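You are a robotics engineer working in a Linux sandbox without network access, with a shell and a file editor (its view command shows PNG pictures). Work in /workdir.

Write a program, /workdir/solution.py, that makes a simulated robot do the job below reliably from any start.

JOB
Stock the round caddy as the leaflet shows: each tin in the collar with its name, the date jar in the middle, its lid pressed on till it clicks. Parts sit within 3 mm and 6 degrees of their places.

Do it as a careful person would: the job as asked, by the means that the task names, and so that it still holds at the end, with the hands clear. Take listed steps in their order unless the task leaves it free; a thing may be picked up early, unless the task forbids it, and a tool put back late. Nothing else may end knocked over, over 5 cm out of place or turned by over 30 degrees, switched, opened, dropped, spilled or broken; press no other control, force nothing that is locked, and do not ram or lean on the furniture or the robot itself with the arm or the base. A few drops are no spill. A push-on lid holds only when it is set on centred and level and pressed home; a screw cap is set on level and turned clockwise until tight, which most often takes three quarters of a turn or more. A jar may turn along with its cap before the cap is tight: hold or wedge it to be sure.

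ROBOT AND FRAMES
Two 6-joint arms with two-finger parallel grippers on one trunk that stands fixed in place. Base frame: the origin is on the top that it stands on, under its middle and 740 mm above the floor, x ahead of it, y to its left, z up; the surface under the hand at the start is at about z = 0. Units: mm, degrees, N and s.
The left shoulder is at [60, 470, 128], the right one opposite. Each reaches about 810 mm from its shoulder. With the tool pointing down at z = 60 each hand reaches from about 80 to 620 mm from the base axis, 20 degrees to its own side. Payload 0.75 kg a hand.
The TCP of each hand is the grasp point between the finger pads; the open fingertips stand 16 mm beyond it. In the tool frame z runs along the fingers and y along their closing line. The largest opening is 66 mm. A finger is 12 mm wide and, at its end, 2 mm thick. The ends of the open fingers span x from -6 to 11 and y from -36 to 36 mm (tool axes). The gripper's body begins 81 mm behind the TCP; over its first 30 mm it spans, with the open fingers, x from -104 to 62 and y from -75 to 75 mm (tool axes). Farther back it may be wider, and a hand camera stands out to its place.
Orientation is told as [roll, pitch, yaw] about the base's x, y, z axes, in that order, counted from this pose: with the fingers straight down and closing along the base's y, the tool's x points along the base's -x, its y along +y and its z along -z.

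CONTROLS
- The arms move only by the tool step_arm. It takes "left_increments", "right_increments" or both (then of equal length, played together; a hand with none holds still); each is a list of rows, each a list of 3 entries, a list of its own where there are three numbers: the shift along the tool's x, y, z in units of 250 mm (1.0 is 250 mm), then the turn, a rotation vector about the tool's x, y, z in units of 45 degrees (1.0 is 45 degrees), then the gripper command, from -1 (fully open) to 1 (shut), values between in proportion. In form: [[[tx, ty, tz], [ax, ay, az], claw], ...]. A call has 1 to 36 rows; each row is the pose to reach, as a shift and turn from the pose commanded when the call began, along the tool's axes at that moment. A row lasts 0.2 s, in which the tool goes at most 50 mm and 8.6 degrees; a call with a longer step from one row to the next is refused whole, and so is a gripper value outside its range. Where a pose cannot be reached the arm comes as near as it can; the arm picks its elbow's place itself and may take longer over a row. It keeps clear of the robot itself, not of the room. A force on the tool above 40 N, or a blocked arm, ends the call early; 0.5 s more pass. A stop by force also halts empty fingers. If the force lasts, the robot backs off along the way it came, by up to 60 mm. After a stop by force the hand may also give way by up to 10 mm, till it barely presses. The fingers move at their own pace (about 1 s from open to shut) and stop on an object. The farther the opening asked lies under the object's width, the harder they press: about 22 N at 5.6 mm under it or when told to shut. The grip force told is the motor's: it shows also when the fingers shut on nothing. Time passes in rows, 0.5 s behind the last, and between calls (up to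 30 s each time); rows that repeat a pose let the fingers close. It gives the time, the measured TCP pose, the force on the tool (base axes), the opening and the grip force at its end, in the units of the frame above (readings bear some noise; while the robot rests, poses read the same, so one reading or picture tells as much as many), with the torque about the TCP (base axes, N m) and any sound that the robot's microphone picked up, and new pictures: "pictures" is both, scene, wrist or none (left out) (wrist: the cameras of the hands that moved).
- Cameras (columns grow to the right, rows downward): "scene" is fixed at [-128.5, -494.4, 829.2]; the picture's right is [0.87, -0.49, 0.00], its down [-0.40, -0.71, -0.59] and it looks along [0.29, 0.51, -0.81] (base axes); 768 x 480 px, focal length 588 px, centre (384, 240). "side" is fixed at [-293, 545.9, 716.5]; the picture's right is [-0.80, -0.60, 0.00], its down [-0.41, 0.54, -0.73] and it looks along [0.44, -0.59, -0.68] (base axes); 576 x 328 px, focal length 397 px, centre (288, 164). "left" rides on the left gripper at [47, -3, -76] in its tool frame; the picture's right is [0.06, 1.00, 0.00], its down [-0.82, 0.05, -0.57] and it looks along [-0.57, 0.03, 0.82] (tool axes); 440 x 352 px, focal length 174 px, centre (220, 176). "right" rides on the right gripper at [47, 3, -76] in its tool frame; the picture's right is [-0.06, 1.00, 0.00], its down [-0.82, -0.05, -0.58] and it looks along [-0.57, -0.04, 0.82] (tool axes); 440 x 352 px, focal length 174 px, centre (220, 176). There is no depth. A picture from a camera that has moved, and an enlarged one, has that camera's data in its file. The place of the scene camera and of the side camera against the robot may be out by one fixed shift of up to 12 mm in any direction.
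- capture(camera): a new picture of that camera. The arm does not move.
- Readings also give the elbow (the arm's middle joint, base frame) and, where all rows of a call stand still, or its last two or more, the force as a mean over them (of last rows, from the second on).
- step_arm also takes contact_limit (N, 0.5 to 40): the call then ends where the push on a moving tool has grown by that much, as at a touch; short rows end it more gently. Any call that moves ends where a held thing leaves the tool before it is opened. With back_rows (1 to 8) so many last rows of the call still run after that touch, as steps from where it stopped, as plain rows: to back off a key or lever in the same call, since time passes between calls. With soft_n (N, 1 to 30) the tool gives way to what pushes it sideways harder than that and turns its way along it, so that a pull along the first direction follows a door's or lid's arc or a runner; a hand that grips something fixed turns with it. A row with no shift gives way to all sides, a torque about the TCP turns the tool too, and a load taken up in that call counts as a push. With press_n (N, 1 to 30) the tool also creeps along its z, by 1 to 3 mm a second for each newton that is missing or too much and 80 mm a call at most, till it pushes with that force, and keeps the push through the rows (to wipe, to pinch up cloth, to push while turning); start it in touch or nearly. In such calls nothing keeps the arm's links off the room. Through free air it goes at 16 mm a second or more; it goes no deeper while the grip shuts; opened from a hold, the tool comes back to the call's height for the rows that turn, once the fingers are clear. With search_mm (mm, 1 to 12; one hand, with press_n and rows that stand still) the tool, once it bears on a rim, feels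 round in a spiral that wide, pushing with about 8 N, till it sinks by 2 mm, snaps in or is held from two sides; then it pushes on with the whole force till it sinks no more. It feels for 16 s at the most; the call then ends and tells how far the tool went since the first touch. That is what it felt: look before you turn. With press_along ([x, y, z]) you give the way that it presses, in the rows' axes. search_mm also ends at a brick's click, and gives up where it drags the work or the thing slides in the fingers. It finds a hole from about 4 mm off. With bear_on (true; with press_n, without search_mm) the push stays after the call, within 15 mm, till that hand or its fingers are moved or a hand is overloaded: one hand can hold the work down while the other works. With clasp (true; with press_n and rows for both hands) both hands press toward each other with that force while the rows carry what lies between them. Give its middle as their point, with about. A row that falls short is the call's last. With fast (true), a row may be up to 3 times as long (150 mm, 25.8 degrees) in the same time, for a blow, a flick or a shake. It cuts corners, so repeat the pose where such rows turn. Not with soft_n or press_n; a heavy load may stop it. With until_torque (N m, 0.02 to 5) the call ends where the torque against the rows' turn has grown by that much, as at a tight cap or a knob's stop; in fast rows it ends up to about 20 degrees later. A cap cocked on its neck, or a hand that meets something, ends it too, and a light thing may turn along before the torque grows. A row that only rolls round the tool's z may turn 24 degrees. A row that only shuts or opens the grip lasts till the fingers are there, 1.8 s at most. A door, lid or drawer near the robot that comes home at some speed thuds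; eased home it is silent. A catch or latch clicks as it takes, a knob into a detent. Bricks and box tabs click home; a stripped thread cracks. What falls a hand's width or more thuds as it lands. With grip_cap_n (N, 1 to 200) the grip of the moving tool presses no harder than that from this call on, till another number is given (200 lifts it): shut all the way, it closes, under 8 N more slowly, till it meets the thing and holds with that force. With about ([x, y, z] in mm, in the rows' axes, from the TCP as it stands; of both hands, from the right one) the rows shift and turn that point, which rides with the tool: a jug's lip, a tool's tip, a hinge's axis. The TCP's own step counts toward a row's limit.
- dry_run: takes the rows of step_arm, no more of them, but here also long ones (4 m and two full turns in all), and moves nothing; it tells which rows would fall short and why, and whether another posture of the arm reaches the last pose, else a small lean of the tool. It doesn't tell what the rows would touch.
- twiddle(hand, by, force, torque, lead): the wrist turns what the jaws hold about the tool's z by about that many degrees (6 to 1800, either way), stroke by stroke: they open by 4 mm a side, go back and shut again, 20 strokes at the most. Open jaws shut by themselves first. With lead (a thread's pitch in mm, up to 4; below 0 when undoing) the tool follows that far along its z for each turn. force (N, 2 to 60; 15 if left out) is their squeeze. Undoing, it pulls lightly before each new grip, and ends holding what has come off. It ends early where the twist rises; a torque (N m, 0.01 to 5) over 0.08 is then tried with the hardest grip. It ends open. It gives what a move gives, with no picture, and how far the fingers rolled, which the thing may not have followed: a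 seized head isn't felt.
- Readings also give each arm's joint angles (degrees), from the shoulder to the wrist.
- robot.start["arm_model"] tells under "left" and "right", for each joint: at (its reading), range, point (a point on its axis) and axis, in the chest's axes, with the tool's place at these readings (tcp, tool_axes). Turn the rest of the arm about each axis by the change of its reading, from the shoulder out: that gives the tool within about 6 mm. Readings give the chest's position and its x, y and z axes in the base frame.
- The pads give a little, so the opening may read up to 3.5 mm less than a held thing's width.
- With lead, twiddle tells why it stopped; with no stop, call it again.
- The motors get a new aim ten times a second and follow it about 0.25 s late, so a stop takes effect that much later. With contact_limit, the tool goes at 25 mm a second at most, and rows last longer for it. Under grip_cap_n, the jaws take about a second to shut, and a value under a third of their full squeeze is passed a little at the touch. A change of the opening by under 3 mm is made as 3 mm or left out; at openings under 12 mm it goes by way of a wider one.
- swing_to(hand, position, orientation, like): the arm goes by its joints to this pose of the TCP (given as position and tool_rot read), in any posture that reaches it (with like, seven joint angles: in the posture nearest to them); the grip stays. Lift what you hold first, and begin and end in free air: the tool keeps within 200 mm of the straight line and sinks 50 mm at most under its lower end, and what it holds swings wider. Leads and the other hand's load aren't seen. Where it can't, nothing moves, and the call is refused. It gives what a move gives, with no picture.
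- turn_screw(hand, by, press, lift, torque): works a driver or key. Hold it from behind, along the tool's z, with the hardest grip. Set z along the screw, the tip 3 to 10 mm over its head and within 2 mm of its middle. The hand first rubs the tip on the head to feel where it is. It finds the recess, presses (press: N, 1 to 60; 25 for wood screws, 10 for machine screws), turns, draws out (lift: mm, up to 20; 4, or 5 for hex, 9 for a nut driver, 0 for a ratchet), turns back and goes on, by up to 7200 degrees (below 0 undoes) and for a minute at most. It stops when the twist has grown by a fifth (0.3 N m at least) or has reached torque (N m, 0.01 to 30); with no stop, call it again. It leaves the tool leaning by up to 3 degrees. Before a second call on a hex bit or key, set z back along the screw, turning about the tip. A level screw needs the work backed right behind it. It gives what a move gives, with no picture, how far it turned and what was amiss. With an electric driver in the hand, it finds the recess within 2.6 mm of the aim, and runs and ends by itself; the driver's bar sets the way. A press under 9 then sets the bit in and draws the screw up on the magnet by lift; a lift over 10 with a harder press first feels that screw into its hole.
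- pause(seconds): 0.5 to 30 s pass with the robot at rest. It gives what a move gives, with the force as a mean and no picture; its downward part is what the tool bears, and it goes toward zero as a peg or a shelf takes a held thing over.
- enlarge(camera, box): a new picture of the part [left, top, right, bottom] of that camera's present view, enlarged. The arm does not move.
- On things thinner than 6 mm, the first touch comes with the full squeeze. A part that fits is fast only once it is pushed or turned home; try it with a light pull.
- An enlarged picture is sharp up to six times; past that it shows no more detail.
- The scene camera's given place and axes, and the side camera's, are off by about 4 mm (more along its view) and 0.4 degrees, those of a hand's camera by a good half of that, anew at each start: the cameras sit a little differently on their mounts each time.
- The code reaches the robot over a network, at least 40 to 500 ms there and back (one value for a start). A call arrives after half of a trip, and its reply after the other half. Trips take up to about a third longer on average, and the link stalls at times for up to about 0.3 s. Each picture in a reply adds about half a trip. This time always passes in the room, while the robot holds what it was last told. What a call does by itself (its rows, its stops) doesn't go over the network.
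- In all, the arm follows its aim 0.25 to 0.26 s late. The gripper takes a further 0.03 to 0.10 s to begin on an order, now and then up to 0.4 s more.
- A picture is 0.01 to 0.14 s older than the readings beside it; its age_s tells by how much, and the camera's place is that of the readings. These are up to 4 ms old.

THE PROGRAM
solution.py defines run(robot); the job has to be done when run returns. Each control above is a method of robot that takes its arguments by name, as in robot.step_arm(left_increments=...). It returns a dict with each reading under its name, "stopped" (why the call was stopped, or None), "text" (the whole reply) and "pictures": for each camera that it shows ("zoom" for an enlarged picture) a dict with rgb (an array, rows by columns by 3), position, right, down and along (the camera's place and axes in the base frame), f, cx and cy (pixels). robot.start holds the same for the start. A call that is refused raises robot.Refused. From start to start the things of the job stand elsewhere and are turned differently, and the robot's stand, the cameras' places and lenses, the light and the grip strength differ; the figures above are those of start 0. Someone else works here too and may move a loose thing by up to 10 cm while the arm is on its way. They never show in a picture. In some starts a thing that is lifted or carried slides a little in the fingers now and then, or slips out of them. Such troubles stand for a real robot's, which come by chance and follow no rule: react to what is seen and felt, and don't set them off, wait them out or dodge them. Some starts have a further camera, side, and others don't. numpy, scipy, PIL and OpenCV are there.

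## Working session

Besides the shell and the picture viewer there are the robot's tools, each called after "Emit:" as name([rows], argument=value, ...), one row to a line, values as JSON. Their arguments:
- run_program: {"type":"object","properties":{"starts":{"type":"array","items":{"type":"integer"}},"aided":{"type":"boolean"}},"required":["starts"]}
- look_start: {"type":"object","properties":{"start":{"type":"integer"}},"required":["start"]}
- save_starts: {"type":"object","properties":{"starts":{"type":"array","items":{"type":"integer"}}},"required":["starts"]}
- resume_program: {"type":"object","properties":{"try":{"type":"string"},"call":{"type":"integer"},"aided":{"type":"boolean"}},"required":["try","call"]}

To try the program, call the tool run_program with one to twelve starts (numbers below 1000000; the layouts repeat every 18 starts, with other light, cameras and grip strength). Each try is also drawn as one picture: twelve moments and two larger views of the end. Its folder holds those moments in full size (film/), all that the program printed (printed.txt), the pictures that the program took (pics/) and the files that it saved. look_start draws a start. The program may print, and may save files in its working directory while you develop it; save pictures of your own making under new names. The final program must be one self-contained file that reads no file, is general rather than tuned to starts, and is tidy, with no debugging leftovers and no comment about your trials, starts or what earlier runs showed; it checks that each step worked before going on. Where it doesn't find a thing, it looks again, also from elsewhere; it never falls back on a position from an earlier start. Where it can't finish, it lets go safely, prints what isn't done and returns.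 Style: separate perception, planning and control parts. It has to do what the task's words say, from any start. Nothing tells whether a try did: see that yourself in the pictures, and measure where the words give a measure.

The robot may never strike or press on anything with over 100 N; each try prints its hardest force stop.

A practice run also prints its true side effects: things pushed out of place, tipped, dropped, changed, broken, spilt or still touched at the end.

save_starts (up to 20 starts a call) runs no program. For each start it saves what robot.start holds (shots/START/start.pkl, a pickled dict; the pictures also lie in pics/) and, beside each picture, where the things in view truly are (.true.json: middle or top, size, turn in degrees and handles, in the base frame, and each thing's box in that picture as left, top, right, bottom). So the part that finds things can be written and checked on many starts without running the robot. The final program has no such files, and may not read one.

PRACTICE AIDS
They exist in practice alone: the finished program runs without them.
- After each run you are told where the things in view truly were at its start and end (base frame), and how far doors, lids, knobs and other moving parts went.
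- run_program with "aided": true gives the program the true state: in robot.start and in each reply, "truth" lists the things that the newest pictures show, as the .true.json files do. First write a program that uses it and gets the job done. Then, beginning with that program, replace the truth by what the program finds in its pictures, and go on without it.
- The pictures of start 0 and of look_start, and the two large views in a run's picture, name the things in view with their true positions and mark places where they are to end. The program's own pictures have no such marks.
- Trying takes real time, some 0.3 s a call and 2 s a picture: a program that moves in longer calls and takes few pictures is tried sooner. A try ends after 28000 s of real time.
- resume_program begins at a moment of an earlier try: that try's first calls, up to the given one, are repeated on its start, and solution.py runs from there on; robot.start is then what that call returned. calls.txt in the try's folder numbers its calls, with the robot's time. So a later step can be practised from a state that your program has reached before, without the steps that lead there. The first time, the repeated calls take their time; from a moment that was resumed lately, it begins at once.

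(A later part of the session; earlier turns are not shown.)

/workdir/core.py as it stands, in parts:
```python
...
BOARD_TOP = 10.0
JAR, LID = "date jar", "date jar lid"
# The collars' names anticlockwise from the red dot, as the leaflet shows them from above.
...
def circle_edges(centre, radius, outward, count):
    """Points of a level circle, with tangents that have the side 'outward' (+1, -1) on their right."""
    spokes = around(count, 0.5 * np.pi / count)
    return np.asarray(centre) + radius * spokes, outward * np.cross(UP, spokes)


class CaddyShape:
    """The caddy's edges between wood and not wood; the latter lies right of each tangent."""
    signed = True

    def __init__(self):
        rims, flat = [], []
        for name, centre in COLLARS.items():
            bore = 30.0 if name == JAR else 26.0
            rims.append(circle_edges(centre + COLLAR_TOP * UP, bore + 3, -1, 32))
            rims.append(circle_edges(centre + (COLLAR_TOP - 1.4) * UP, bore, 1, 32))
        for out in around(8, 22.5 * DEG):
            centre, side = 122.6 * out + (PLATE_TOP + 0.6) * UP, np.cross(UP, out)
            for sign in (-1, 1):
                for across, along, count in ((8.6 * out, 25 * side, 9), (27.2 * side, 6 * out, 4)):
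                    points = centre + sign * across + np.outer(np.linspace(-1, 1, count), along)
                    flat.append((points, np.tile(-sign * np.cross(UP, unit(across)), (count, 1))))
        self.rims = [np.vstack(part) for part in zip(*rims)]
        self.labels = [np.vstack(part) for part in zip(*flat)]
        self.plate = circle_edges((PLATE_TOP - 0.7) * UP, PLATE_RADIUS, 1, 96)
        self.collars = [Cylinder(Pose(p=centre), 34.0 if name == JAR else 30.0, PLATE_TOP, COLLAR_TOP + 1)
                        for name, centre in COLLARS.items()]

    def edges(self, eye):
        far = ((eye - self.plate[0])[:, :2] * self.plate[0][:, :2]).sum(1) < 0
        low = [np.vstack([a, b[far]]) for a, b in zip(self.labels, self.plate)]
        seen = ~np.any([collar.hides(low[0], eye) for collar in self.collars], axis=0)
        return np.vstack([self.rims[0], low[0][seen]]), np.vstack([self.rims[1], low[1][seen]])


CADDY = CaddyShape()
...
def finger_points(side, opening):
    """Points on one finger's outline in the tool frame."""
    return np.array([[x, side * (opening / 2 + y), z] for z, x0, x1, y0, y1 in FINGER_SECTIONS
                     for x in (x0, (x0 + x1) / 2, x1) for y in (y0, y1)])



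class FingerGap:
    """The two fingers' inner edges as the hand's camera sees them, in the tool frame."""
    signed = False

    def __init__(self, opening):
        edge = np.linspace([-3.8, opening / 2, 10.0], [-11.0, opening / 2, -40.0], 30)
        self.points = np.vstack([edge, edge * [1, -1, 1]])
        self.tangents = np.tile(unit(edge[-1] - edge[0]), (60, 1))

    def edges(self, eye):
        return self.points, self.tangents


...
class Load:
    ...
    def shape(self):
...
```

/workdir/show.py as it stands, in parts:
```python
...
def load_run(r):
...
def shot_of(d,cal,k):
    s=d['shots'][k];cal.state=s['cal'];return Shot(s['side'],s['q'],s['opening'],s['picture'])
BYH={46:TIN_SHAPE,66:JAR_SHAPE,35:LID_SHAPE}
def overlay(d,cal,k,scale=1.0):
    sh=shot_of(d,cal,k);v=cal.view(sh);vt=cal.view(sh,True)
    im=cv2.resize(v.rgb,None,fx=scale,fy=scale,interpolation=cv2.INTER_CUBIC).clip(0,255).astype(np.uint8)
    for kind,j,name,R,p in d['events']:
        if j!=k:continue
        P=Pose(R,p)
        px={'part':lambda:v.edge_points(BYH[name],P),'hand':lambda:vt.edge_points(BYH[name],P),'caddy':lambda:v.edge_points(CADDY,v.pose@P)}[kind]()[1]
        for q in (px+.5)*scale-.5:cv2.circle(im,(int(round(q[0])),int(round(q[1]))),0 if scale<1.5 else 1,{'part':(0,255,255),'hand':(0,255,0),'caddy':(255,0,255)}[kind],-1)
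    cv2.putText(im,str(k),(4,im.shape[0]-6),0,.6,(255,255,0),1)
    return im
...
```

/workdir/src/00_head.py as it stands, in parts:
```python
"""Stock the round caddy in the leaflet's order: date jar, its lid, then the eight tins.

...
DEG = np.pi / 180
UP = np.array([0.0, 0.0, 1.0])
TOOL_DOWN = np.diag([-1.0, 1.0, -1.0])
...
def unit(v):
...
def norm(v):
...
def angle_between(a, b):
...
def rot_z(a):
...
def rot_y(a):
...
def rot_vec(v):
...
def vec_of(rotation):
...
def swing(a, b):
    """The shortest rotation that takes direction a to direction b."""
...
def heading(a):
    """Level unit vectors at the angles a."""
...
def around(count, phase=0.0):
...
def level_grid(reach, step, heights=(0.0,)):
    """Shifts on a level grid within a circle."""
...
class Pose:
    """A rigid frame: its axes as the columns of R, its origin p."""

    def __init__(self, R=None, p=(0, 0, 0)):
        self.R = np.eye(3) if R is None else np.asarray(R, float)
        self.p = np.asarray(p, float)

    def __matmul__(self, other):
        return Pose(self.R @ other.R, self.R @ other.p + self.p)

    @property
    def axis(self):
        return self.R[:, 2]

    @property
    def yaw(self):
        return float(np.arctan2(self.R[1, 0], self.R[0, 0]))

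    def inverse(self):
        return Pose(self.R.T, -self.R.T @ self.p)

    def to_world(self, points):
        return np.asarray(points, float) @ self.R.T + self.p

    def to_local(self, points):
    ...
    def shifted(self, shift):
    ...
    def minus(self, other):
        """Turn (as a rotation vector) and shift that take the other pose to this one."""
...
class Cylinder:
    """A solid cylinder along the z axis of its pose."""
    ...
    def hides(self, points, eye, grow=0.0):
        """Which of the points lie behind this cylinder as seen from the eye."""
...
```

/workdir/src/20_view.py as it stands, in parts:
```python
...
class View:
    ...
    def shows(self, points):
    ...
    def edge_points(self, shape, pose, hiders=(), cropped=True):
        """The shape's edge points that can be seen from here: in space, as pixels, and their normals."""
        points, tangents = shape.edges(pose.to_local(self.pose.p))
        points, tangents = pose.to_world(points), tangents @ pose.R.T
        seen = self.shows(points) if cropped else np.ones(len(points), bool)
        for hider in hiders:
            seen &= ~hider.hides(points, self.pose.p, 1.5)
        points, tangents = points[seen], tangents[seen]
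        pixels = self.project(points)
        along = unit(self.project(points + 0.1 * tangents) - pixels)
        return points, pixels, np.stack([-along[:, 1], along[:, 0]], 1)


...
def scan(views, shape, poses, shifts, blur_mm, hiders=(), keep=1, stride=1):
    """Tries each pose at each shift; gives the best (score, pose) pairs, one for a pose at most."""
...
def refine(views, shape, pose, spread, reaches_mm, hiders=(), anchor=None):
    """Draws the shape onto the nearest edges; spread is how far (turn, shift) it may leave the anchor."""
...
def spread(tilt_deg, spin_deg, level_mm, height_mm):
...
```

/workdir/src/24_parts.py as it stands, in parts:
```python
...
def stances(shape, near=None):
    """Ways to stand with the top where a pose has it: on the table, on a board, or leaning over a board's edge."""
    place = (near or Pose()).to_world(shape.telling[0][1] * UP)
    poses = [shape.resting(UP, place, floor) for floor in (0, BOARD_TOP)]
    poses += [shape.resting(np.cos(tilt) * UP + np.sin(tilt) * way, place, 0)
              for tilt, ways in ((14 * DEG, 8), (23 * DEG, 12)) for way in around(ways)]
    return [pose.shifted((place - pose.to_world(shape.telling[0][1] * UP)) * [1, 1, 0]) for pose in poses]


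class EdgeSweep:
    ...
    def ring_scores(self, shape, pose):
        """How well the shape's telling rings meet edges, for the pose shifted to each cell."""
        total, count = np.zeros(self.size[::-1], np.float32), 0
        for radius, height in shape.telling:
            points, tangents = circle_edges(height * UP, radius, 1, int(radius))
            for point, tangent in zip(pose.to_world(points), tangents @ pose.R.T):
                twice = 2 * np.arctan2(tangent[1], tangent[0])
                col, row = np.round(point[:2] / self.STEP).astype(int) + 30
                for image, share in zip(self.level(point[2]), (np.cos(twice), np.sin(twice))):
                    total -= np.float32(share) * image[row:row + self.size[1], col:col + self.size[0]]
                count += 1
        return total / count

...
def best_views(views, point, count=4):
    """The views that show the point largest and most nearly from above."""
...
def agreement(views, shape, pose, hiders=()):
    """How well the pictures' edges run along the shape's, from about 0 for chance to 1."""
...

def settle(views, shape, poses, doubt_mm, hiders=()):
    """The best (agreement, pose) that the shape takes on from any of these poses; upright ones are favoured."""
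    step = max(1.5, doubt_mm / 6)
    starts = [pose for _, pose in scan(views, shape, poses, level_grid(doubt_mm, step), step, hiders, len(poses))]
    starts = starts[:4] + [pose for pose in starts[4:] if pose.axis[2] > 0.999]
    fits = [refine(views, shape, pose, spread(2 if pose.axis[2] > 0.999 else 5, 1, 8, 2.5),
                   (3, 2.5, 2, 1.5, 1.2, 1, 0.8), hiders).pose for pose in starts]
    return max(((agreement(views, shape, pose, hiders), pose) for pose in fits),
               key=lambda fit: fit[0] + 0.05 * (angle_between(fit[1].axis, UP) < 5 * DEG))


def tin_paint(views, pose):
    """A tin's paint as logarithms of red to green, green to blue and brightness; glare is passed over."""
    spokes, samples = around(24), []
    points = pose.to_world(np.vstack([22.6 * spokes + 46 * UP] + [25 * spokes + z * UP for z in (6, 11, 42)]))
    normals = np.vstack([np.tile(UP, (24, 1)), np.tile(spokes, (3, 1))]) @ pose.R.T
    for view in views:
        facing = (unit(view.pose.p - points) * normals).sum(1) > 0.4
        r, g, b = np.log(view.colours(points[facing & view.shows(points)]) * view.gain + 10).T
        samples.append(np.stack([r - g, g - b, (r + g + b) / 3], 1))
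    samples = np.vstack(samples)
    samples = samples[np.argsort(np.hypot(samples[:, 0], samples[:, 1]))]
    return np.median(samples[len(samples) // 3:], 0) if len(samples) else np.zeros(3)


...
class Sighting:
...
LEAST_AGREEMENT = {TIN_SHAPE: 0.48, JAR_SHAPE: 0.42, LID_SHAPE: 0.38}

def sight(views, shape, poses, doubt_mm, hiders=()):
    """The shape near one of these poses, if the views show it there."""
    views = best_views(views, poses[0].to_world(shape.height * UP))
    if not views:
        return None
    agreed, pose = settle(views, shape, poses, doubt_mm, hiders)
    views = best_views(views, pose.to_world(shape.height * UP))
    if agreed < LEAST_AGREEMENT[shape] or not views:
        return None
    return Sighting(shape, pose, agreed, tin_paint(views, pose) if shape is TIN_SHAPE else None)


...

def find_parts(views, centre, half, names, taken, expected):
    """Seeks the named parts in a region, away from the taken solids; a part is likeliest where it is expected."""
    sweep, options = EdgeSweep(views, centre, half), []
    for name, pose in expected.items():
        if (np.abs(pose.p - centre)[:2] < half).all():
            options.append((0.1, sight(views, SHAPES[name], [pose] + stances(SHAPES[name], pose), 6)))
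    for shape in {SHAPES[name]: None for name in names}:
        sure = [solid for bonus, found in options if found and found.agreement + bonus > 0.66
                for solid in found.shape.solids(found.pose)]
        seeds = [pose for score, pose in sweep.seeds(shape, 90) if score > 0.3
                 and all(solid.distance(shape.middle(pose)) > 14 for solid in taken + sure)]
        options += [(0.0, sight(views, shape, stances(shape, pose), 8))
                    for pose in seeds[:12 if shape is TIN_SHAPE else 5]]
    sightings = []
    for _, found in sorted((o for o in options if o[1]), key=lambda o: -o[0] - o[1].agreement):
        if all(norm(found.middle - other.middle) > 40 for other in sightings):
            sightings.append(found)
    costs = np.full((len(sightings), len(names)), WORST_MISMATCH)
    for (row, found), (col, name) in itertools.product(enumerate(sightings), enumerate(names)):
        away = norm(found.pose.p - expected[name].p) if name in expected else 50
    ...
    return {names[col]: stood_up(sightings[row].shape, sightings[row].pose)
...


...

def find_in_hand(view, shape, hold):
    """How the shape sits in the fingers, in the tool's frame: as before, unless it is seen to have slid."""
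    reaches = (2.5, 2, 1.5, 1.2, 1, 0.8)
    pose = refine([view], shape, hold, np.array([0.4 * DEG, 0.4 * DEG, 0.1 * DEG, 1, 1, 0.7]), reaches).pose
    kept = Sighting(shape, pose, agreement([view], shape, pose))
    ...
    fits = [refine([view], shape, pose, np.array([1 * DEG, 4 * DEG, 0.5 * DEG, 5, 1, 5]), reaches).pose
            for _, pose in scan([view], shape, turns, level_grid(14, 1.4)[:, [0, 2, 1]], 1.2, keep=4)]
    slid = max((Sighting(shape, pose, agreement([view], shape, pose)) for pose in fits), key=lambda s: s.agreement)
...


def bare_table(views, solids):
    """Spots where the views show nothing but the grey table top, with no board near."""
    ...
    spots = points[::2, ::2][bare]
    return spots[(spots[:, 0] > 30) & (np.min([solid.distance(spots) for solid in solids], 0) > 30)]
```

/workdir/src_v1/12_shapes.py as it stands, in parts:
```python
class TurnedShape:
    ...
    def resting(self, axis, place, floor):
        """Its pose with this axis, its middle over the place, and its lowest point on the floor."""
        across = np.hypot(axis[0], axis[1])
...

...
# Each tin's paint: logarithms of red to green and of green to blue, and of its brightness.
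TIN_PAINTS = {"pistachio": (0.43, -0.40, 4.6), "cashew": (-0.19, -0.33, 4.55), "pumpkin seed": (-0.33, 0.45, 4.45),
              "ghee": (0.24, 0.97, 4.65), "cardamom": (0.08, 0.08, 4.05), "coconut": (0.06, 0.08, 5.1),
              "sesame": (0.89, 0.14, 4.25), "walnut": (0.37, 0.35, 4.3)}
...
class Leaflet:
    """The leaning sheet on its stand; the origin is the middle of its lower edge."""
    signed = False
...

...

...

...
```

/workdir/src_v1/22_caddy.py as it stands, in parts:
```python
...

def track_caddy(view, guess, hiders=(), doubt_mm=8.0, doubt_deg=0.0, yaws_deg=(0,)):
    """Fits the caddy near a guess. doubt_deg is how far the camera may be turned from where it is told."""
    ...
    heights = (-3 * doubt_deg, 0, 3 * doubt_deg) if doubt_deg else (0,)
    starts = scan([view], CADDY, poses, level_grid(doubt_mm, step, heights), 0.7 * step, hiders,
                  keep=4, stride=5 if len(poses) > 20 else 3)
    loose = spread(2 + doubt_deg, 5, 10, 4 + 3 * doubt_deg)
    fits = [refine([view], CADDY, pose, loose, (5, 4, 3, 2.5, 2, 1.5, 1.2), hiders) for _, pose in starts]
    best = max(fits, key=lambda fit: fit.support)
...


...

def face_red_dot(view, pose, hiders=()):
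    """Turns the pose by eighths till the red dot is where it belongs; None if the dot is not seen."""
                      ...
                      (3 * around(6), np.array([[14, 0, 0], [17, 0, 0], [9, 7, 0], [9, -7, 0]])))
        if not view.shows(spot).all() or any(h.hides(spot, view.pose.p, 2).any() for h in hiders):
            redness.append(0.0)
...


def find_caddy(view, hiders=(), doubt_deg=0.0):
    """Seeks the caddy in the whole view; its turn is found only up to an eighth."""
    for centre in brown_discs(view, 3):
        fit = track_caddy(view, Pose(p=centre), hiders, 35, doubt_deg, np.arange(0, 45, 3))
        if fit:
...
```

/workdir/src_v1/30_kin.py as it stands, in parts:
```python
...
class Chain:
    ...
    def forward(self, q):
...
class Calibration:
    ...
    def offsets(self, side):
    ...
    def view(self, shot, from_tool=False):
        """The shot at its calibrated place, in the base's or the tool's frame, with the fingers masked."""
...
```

```bash
cd /workdir; rm src/12_shapes.py src/32_route.py; cat > src/10_things.py <<'E'
# ======================================================================================
# What the things and the hand look like
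# ======================================================================================

PLATE_RADIUS, PLATE_TOP, COLLAR_TOP, COLLAR_RING = 138.0, 20.0, 32.0, 82.0
RED_DOT = np.array([-125.0, 0.0, PLATE_TOP])
BOARD_TOP = 10.0
LID_PLUG = 6.0
JAR, LID = "date jar", "date jar lid"
# The collars' names anticlockwise from the red dot, as the leaflet shows them from above.
COLLAR_NAMES = ["sesame", "coconut", "cardamom", "ghee", "pumpkin seed", "cashew", "pistachio", "walnut"]
LEAFLET_ORDER = [JAR, LID, "pistachio", "cashew", "pumpkin seed", "ghee",
                 "cardamom", "coconut", "sesame", "walnut"]
COLLARS = {**dict(zip(COLLAR_NAMES, COLLAR_RING * around(8, 202.5 * DEG))), JAR: np.zeros(3)}


def circle_edges(centre, radius, outward, count):
    """Points of a level circle, with tangents that have the side 'outward' (+1, -1) on their right."""
    spokes = around(count, 0.5 * np.pi / count)
    return np.asarray(centre) + radius * spokes, outward * np.cross(UP, spokes)


class TurnedShape:
    """A solid of revolution over its frame's origin: drums (radius, low, high) and rings (radius, height)."""
    signed = False

    def __init__(self, drums, rings, top_rings, grip_height):
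        self.drums = [Cylinder(Pose(), *drum) for drum in drums]
        self.grip_height, self.grip_width = grip_height, 2 * self.drums[-1].radius
        self.skin = np.vstack([d.radius * around(16) + z * UP for d in self.drums for z in (d.low, d.high)])
        self.radius, self.height = max(d.radius for d in self.drums), self.drums[-1].high
        self.top_rings = top_rings
        circles = [circle_edges(z * UP, r, 1, int(1.5 * r)) for r, z in top_rings + rings]
        self.rings = [np.vstack(part) for part in zip(*circles)]

    def solids(self, pose):
        return [Cylinder(pose, d.radius, d.low, d.high) for d in self.drums]

    def edges(self, eye):
        points, tangents = [self.rings[0]], [self.rings[1]]
        bearing, away = np.arctan2(eye[1], eye[0]), np.hypot(eye[0], eye[1])
        for drum in self.drums:
            if away > 1.3 * drum.radius:
                heights = np.arange(drum.low + 2, drum.high - 1, 4.5)
                for side in (-1, 1):
                    rim = drum.radius * heading(bearing + side * np.arccos(drum.radius / away))
                    points.append(rim + np.outer(heights, UP))
                    tangents.append(np.tile(UP, (len(heights), 1)))
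        points, tangents = np.vstack(points), np.vstack(tangents)
        seen = ~np.any([drum.hides(points, eye, -0.8) for drum in self.drums], axis=0)
        return points[seen], tangents[seen]

    def resting(self, axis, place, floor):
        """Its pose with this axis, its middle over the place, and its lowest point on the floor."""
        across = np.hypot(axis[0], axis[1])
        lowest = min(z * axis[2] - d.radius * across for d in self.drums for z in (d.low, d.high))
        return Pose(swing(UP, axis), np.r_[(place - 0.5 * self.height * axis)[:2], floor - lowest])

    def middle(self, pose):
        return pose.to_world(0.5 * self.height * UP)

    def top(self, pose):
        return pose.to_world(self.height * UP)


TIN_SHAPE = TurnedShape([(25, 0, 46)], [(25, 0.5)], [(24.9, 45.3), (20, 46)], 36.0)
JAR_SHAPE = TurnedShape([(29, 0, 66)], [(29, 60.5), (28.5, 0.5)], [(29, 66), (26, 66)], 56.0)
LID_SHAPE = TurnedShape([(25, 0, LID_PLUG), (29, LID_PLUG, 12.5), (8.2, 12.5, 23), (12.9, 23, 33)],
                        [(29, 6.6), (12.9, 23.2)], [(28.9, 12.3), (12.7, 32.6)], 31.5)
SHAPES = {name: {JAR: JAR_SHAPE, LID: LID_SHAPE}.get(name, TIN_SHAPE) for name in LEAFLET_ORDER}
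# Where each part belongs, in the caddy's frame.
SEATS = {name: Pose(p=centre + PLATE_TOP * UP) for name, centre in COLLARS.items()}
SEATS[LID] = SEATS[JAR].shifted((JAR_SHAPE.height - LID_PLUG) * UP)
# Each tin's paint: logarithms of red to green and of green to blue, and of its brightness.
TIN_PAINTS = {"pistachio": (0.43, -0.40, 4.6), "cashew": (-0.19, -0.33, 4.55), "pumpkin seed": (-0.33, 0.45, 4.45),
              "ghee": (0.24, 0.97, 4.65), "cardamom": (0.08, 0.08, 4.05), "coconut": (0.06, 0.08, 5.1),
              "sesame": (0.89, 0.14, 4.25), "walnut": (0.37, 0.35, 4.3)}
PAINT_SCATTER = np.array([0.09, 0.14, 0.28])


class CaddyShape:
    """The caddy's edges between wood and not wood; the latter lies right of each tangent."""
    signed = True

    def __init__(self, seated=()):
        rims, labels = [], []
        for name, centre in COLLARS.items():
            bore = SHAPES[name].radius + 1
            rims.append(circle_edges(centre + COLLAR_TOP * UP, bore + 3, -1, 32))
            rims.append(circle_edges(centre + (COLLAR_TOP - 1.4) * UP, bore, 1, 32))
        for out in around(8, 22.5 * DEG):
            centre, side = 122.6 * out + (PLATE_TOP + 0.6) * UP, np.cross(UP, out)
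            for sign in (-1, 1):
                for across, along, count in ((8.6 * out, 25 * side, 9), (27.2 * side, 6 * out, 4)):
                    points = centre + sign * across + np.outer(np.linspace(-1, 1, count), along)
                    labels.append((points, np.tile(-sign * np.cross(UP, unit(across)), (count, 1))))
        self.rims, self.labels = ([np.vstack(part) for part in zip(*edges)] for edges in (rims, labels))
        self.plate = circle_edges((PLATE_TOP - 0.7) * UP, PLATE_RADIUS, 1, 96)
        self.collars = [Cylinder(SEATS[name], SHAPES[name].radius + 5, 0, COLLAR_TOP + 1 - PLATE_TOP) for name in COLLARS]
        self.contents = [solid for name in seated for solid in SHAPES[name].solids(SEATS[name])]

    def edges(self, eye):
        far = ((eye - self.plate[0])[:, :2] * self.plate[0][:, :2]).sum(1) < 0
        low = [np.vstack([a, b[far]]) for a, b in zip(self.labels, self.plate)]
        seen = ~hidden(self.collars, low[0], eye)
        points, tangents = (np.vstack([a, b[seen]]) for a, b in zip(self.rims, low))
        seen = ~hidden(self.contents, points, eye, 1.5)
        return points[seen], tangents[seen]


class Leaflet:
    """The leaning sheet on its stand; the origin is the middle of its lower edge."""
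    signed = False
    WIDTH, LENGTH, SLOPE = 420.0, 297.0, rot_y(28 * DEG)[:, 2]

    def __init__(self, pose=None):
        self.pose = pose

    def edges(self, eye):
        side = np.array([0.0, 1.0, 0.0])
        across = np.outer(np.linspace(-0.5, 0.5, 40), self.WIDTH * side)
        up = np.outer(np.linspace(0, 1, 30), self.LENGTH * self.SLOPE)
        points = np.vstack([across, across + up[-1], up + across[0], up + across[-1]]) + 2 * UP
        return points, np.vstack([np.tile(side, (80, 1)), np.tile(self.SLOPE, (60, 1))])

    def distance(self, points):
        x, y, z = np.moveaxis(self.pose.to_local(points), -1, 0)
        face = np.maximum(z * self.SLOPE[0] - x * self.SLOPE[2], z - self.LENGTH * self.SLOPE[2])
        return np.maximum(face, np.abs(y) - self.WIDTH / 2)


FULL_OPENING = 66.0
# Cross-sections of a finger: tool z, x from, x to, and y from, y to beyond half the opening.
FINGER_SECTIONS = np.array([[16, -4, 7, 0, 2], [8, -6, 9, 0.3, 5], [0, -8, 11, 0.5, 8], [-8, -11, 13, 0.8, 11],
                            [-16, -13, 15, 1, 13.5], [-26, -17, 18, 1.5, 17], [-36, -20, 21, 2, 20],
                            [-46, -24, 27, 2.2, 22], [-56, -27, 31, 2.5, 23], [-72, -22, 23, 2.5, 23]])


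def box_points(*sides):
    """A grid of points in a box; each side is given as (from, to, number of points)."""
    return np.array(list(itertools.product(*(np.linspace(*side) for side in sides))))


# The hand behind the fingers: its camera, the fingers' rail, the bracket opposite the camera, the wrist.
HAND_BODY = np.vstack([box_points((33, 62, 3), (-17, 17, 3), (-92, -63, 2)),
                       box_points((-35, 30, 4), (-75, 75, 9), (-70, -70, 1)),
                       box_points((-110, -50, 4), (-28, 28, 4), (-140, -88, 2)),
                       box_points((-45, 45, 2), (-45, 45, 2), (-200, -110, 3))])


def finger_points(side, opening):
    """Points on one finger's outline in the tool frame."""
    return np.array([[x, side * (opening / 2 + y), z] for z, x0, x1, y0, y1 in FINGER_SECTIONS
                     for x in (x0, (x0 + x1) / 2, x1) for y in (y0, y1)])


def hand_points(opening):
    return np.vstack([finger_points(-1, opening), finger_points(1, opening), HAND_BODY])


class FingerGap:
    """The two fingers' inner edges as the hand's camera sees them, in the tool frame."""
    signed = False

    def __init__(self, opening):
        edge = np.linspace([-3.8, opening / 2, 10.0], [-11.0, opening / 2, -40.0], 30)
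        self.points = np.vstack([edge, edge * [1, -1, 1]])
        self.tangents = np.tile(unit(edge[-1] - edge[0]), (60, 1))

    def edges(self, eye):
        return self.points, self.tangents

E
python3 - <<'E'
def sub(f,a,b,n=1):
    s=open(f).read();assert s.count(a)>=1,(f,a);open(f,'w').write(s.replace(a,b) if n==0 else s.replace(a,b,n))
f='src/00_head.py'
s=open(f).read().rstrip('\n')+'''


def hidden(cylinders, points, eye, grow=0.0):
    behind = np.zeros(len(points), bool)
    for cylinder in cylinders:
        behind |= cylinder.hides(points, eye, grow)
    return behind


def nearest(solids, points):
    """How far each point is from the nearest of the solids."""
    return np.min([solid.distance(points) for solid in solids], 0)


'''
s=s.replace('''    @property
    def yaw(self):''','''    @property
    def lean(self):
        return angle_between(self.axis, UP)

    @property
    def yaw(self):''')
open(f,'w').write(s)
f='src/20_view.py'
sub(f,'''        seen = self.shows(points) if cropped else np.ones(len(points), bool)
        for hider in hiders:
            seen &= ~hider.hides(points, self.pose.p, 1.5)
''','''        seen = ~hidden(hiders, points, self.pose.p, 1.5)
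        if cropped:
            seen &= self.shows(points)
''')
f='src/22_caddy.py'
sub(f,'def track_caddy(view, guess,','def track_caddy(view, shape, guess,')
sub(f,'scan([view], CADDY,','scan([view], shape,')
sub(f,'refine([view], CADDY,','refine([view], shape,')
sub(f,'def find_caddy(view, hiders=(), doubt_deg=0.0):','def find_caddy(view, doubt_deg=0.0):')
sub(f,'track_caddy(view, Pose(p=centre), hiders, 35,','track_caddy(view, CaddyShape(), Pose(p=centre), (), 35,')
sub(f,'def face_red_dot(view, pose, hiders=()):','def face_red_dot(view, pose):')
sub(f,' or any(h.hides(spot, view.pose.p, 2).any() for h in hiders):',':')
f='src/24_parts.py'
sub(f,'telling[0][1] * UP)\n    poses','top_rings[0][1] * UP)\n    poses')
sub(f,'shape.telling','shape.top_rings',0)
sub(f,"the shape's telling rings","the shape's top rings")
s=open(f).read()
a=s.index('def settle(');b=s.index('def tin_paint(')
s=s[:a]+'''def settle(views, shape, poses, doubt_mm, hiders=(), lean_deg=5.0):
    """The best (agreement, pose) that the shape takes on from any of these poses; upright ones are favoured."""
    step = max(1.5, doubt_mm / 6)
    starts = [pose for _, pose in scan(views, shape, poses, level_grid(doubt_mm, step), step, hiders, len(poses))]
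    starts = starts[:4] + [pose for pose in starts[4:] if pose.lean < 2 * DEG]
    fits = [refine(views, shape, pose, spread(min(lean_deg, 2 if pose.lean < 2 * DEG else 5), 5, 8, 2.5),
                   (3, 2.5, 2, 1.5, 1.2, 1, 0.8), hiders).pose for pose in starts]
    return max(((agreement(views, shape, pose, hiders), pose) for pose in fits),
               key=lambda fit: fit[0] + 0.05 * (fit[1].lean < 5 * DEG))


'''+s[b:]
a=s.index('def sight(');b=s.index('def find_parts(')
s=s[:a]+'''def sight(views, shape, poses, doubt_mm, hiders=(), lean_deg=5.0):
    """The shape near one of these poses, if the views show it there."""
    views = best_views(views, shape.top(poses[0]))
    if not views:
        return None
    agreed, pose = settle(views, shape, poses, doubt_mm, hiders, lean_deg)
    views = best_views(views, shape.top(pose))
    if agreed < LEAST_AGREEMENT[shape] or not views:
        return None
    return Sighting(shape, pose, agreed, tin_paint(views, pose) if shape is TIN_SHAPE else None)


def stood_up(shape, pose):
    """What is seen to lean by only a few degrees stands flat."""
    return pose.turned(swing(pose.axis, UP), about=shape.top(pose)) if pose.lean < 6 * DEG else pose


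'''+s[b:]
s=s.replace('and all(solid.distance(shape.middle(pose)) > 14 for solid in taken + sure)]','and nearest(taken + sure, shape.middle(pose)) > 14]')
s=s.replace('(np.min([solid.distance(spots) for solid in solids], 0) > 30)','(nearest(solids, spots) > 30)')
a=s.index('def find_in_hand(');b=s.index('def bare_table(')
s=s[:a]+'''def find_in_hand(view, shape, hold, down):
    """How the shape sits in the fingers, in the tool's frame: as before, slid along 'down', or turned as well."""
    def best(poses, shifts, turn_deg, shift_mm):
        loose = np.array([0.3 * DEG, turn_deg * DEG, 0.3 * DEG, shift_mm, 1, 0.7 * shift_mm])
        fits = [refine([view], shape, pose, loose, (2.5, 2, 1.5, 1.2, 1, 0.8)).pose
                for _, pose in scan([view], shape, poses, shifts, 1.0, keep=4)]
        return max((Sighting(shape, pose, agreement([view], shape, pose)) for pose in fits), key=lambda s: s.agreement)

    slid = best([hold], np.outer(np.arange(-8, 17), unit(down * [1, 0, 1])), 0.3, 1.0)
    turns = [hold.turned(rot_y(angle * DEG), about=np.zeros(3)) for angle in range(-32, 33, 4)]
    turned = best(turns, level_grid(15, 1.2)[:, [0, 2, 1]], 2.0, 4.0)
    return turned if turned.agreement > slid.agreement + (0.08 if shape is LID_SHAPE else 0.04) else slid


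'''+s[b:]
open(f,'w').write(s)
E
sed -i 's/CADDY,v.pose@P/CaddyShape(),v.pose@P/; s/35:LID_SHAPE}/35:LID_SHAPE,33:LID_SHAPE}/' show.py
cat >> src/30_kin.py <<'E'


def arm_frame(chain, pose):
    """A tool pose as its arm sees it: bearing, radius, height, lean (two numbers) and spin."""
    offset = pose.p - chain.shoulder
    bearing = np.arctan2(offset[1], offset[0])
    turn = rot_z(-bearing) @ pose.R
    lean = swing(-UP, turn[:, 2])
    spin = TOOL_DOWN @ lean.T @ turn
    return np.r_[bearing, np.hypot(offset[0], offset[1]), pose.p[2], vec_of(lean)[:2],
                 np.arctan2(spin[1, 0], spin[0, 0])]


def from_arm_frame(chain, values):
    bearing, radius, height, lean_x, lean_y, spin = values
    return Pose(rot_z(bearing) @ rot_vec([lean_x, lean_y, 0]) @ TOOL_DOWN @ rot_z(spin),
                chain.shoulder * [1, 1, 0] + radius * heading(bearing) + height * UP)

E
./build.sh; cat > t_hand3.py <<'E'
from show import *
import os,collections
def things(t):return t['things'] if isinstance(t,dict) else t
for r in sorted(glob.glob('runs/018*')):
    if not os.path.exists(r+'/shots.pkl'):continue
    d,cal=load_run(r[5:]);hold=None;last=None;o=[]
    for kind,k,h,R,p in d['events']:
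        if kind=='part':last=(h,Pose(R,p));hold=None;continue
        if kind!='hand':continue
        sh=shot_of(d,cal,k);tool=cal.chains[sh.side].forward(sh.q+cal.offsets(sh.side));sp=BYH[h]
        if hold is None:
            part=tool@Pose(R,p);hold=tool.inverse()@part.turned(swing(part.axis,UP),about=tool.p)
            if h==35:hold=hold.shifted(2*hold.axis)
            first=True
        f=find_in_hand(cal.view(sh,True),sp,hold,-UP@tool.R);e=f.pose.minus(hold)
        if abs(e[1])>1.5*DEG or norm(e[3:])>2.2 or f.agreement<.5:o.append('%d/%d%s:%.2f %s %.0f'%(k,h,'*'*first,f.agreement,e[3:].round().astype(int).tolist(),e[1]/DEG))
        hold=f.pose;first=False
    print(r[9:],'; '.join(o))
E
python3 t_hand3.py; python3 t_find.py 3 24 | cut -c1-400
```

```text
start18 39/35:0.47 [0, 0, -1] 0; 40/35:0.47 [0, 0, 1] -0; 44/46*:0.53 [-13, 1, -6] -24; 63/46*:0.45 [-19, 0, -3] -28; 64/46:0.47 [0, 0, 0] -0; 65/46:0.45 [0, 0, 0] -0; 127/46*:0.38 [-15, 0, 5] -21; 128/46:0.41 [0, 0, 0] -0; 129/46:0.39 [0, 0, -1] -0; 142/46:0.59 [-1, 1, 0] -3; 158/46*:0.42 [-22, 0, 0] -32; 159/46:0.44 [-4, 0, -5] -11; 160/46:0.40 [0, 0, 0] 0
start20 30/66*:0.46 [0, 0, 0] 0; 31/66:0.50 [4, 0, 4] 5; 32/66:0.48 [0, 0, 0] 0; 33/66:0.47 [0, 0, 0] -0; 34/66:0.48 [0, 0, 0] 0; 35/66:0.48 [0, 0, 0] -0; 36/66:0.50 [0, 0, 0] -0; 37/66:0.45 [0, 0, 0] -0; 38/66:0.46 [0, 0, 0] -0; 43/35*:0.43 [1, 0, 1] -0; 44/35:0.41 [0, 0, -1] 0; 45/35:0.42 [0, 0, 0] 0; 93/46*:0.48 [-17, 0, -2] -28
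start21 30/66*:0.50 [0, 0, -2] 0; 37/35*:0.47 [0, 0, 1] -0; 38/35:0.49 [0, 0, 0] 0; 44/46:0.63 [1, 0, 2] 0; 66/46:0.59 [1, 0, 4] -0; 71/46*:0.48 [-22, 0, 3] -32; 72/46:0.45 [0, 0, 0] 0; 73/46:0.43 [0, 0, 0] -0; 83/46*:0.62 [-18, 0, 1] -27; 89/46*:0.37 [7, 1, -15] 21; 90/46:0.38 [-1, 1, 12] -17; 91/46:0.49 [1, 1, -9] 17
start22 37/35*:0.53 [-9, 0, 3] -17
start23 30/66*:0.48 [0, 0, -2] -0; 37/35*:0.48 [1, 0, 1] -0; 38/35:0.39 [1, 0, 1] -0; 39/35:0.44 [0, 0, -1] -0; 40/35:0.45 [0, 0, -1] -0; 41/35:0.43 [-5, 0, 1] -13; 42/35:0.50 [-3, 0, -1] -8
start24 49/66*:0.31 [0, 0, -4] 0; 50/66:0.38 [0, 0, -1] 0; 51/66:0.41 [-7, 0, 0] -8; 55/35*:0.38 [0, 0, 1] 0; 56/35:0.52 [-3, 1, 1] -13; 57/35:0.52 [0, 0, 3] 8; 58/35:0.50 [0, 1, 0] -0; 59/35:0.49 [1, 0, 0] 0; 60/35:0.45 [0, 0, -1] 0; 96/46:0.65 [1, 0, 7] 0
start25 30/66*:0.55 [1, 0, -3] 0; 90/46*:0.46 [-12, 0, 3] -18; 91/46:0.44 [0, 0, 0] -0; 92/46:0.44 [0, 0, -1] -0
start26 37/35:0.50 [1, 0, 7] 0; 38/35:0.49 [0, 0, 0] -0; 39/35:0.50 [0, 0, 0] 0; 51/46:0.63 [0, 0, 4] 0; 80/46:0.55 [0, 0, 4] 0; 94/46:0.63 [0, 0, 4] 0; 107/46*:0.48 [-19, 0, 6] -19; 108/46:0.44 [0, 0, 0] 0; 109/46:0.51 [-11, 0, -9] -23
start27 30/66*:0.50 [0, 0, 0] 0; 37/35*:0.49 [0, 0, 2] 0; 65/46:0.60 [-1, 0, 0] -2; 80/46*:0.44 [-15, 1, 3] -23; 81/46:0.45 [0, 0, -1] 0; 82/46:0.45 [0, 0, 0] -0; 83/46:0.44 [0, 0, 0] 0
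start29 
3  jar:8,0,0 1.3/99.0  lid:8,-1,0 2.0/99.0 chio:8,0,0 0.2/5.4 shew:8,-1,0 1.8/3.8 seed:8,-1,0 0.4/5.4 ghee:8,0,0 1.4/5.2 amom:8,0,-1 0.7/3.9 onut:9,0,0 0.9/4.6 same:8,0,0 0.6/6.5 lnut:8,-1,0 0.6/4.1 leaf [-87.73  -1.84] 4.8 3.2
24  jar:3,-2,-2 1.9/99.0  lid:3,-2,0 2.3/99.0 chio:2,0,0 0.1/5.3 shew:3,0,0 0.8/5.0 seed:2,0,0 0.9/6.4 ghee:1,0,0 1.0/5.4 amom:2,-1,0 1.6/2.9 onut:2,1,0 1.5/3.5 same:5,-1,-1 1.7/7.7 lnut:0,0,0 0.8/4.6 leaf [-95.38   0.84] 4.8 3.2
```

```bash
cd /workdir; grep -A1 -E "shot (44|63|127|158) " runs/018_start18/log.txt | cut -c1-150; python3 show.py 018_start18 44 63 127 158
```

```text
      shot 44 left t=332 [183.7 367.3  57.4] open 48.3 true ([183.0, 361.0, 47.0], -23.0, 22)
        in hand 0.67 [-12.5  -0.2  33.4] [20.  -0.2]
--
      shot 63 left t=508 [ 67.7 219.5  55.5] open 48.5 true ([70.0, 218.0, 48.0], -13.0, 24)
        in hand 0.62 [ 4.  0. 33.] [-4.6  0.8]
--
      shot 127 right t=963 [  53.9 -282.2   54.9] open 48.8 true ([58.0, -288.0, 45.0], 98.0, 14)
        in hand 0.45 [-0.8 -0.9 35.9] [-0.  0.]
--
      shot 158 right t=1219 [  54.3 -204.3   57.6] open 48.5 true ([58.0, -209.0, 46.0], -58.0, 15)
        in hand 0.57 [-0.2 -0.3 35. ] [0.1 0.3]
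```

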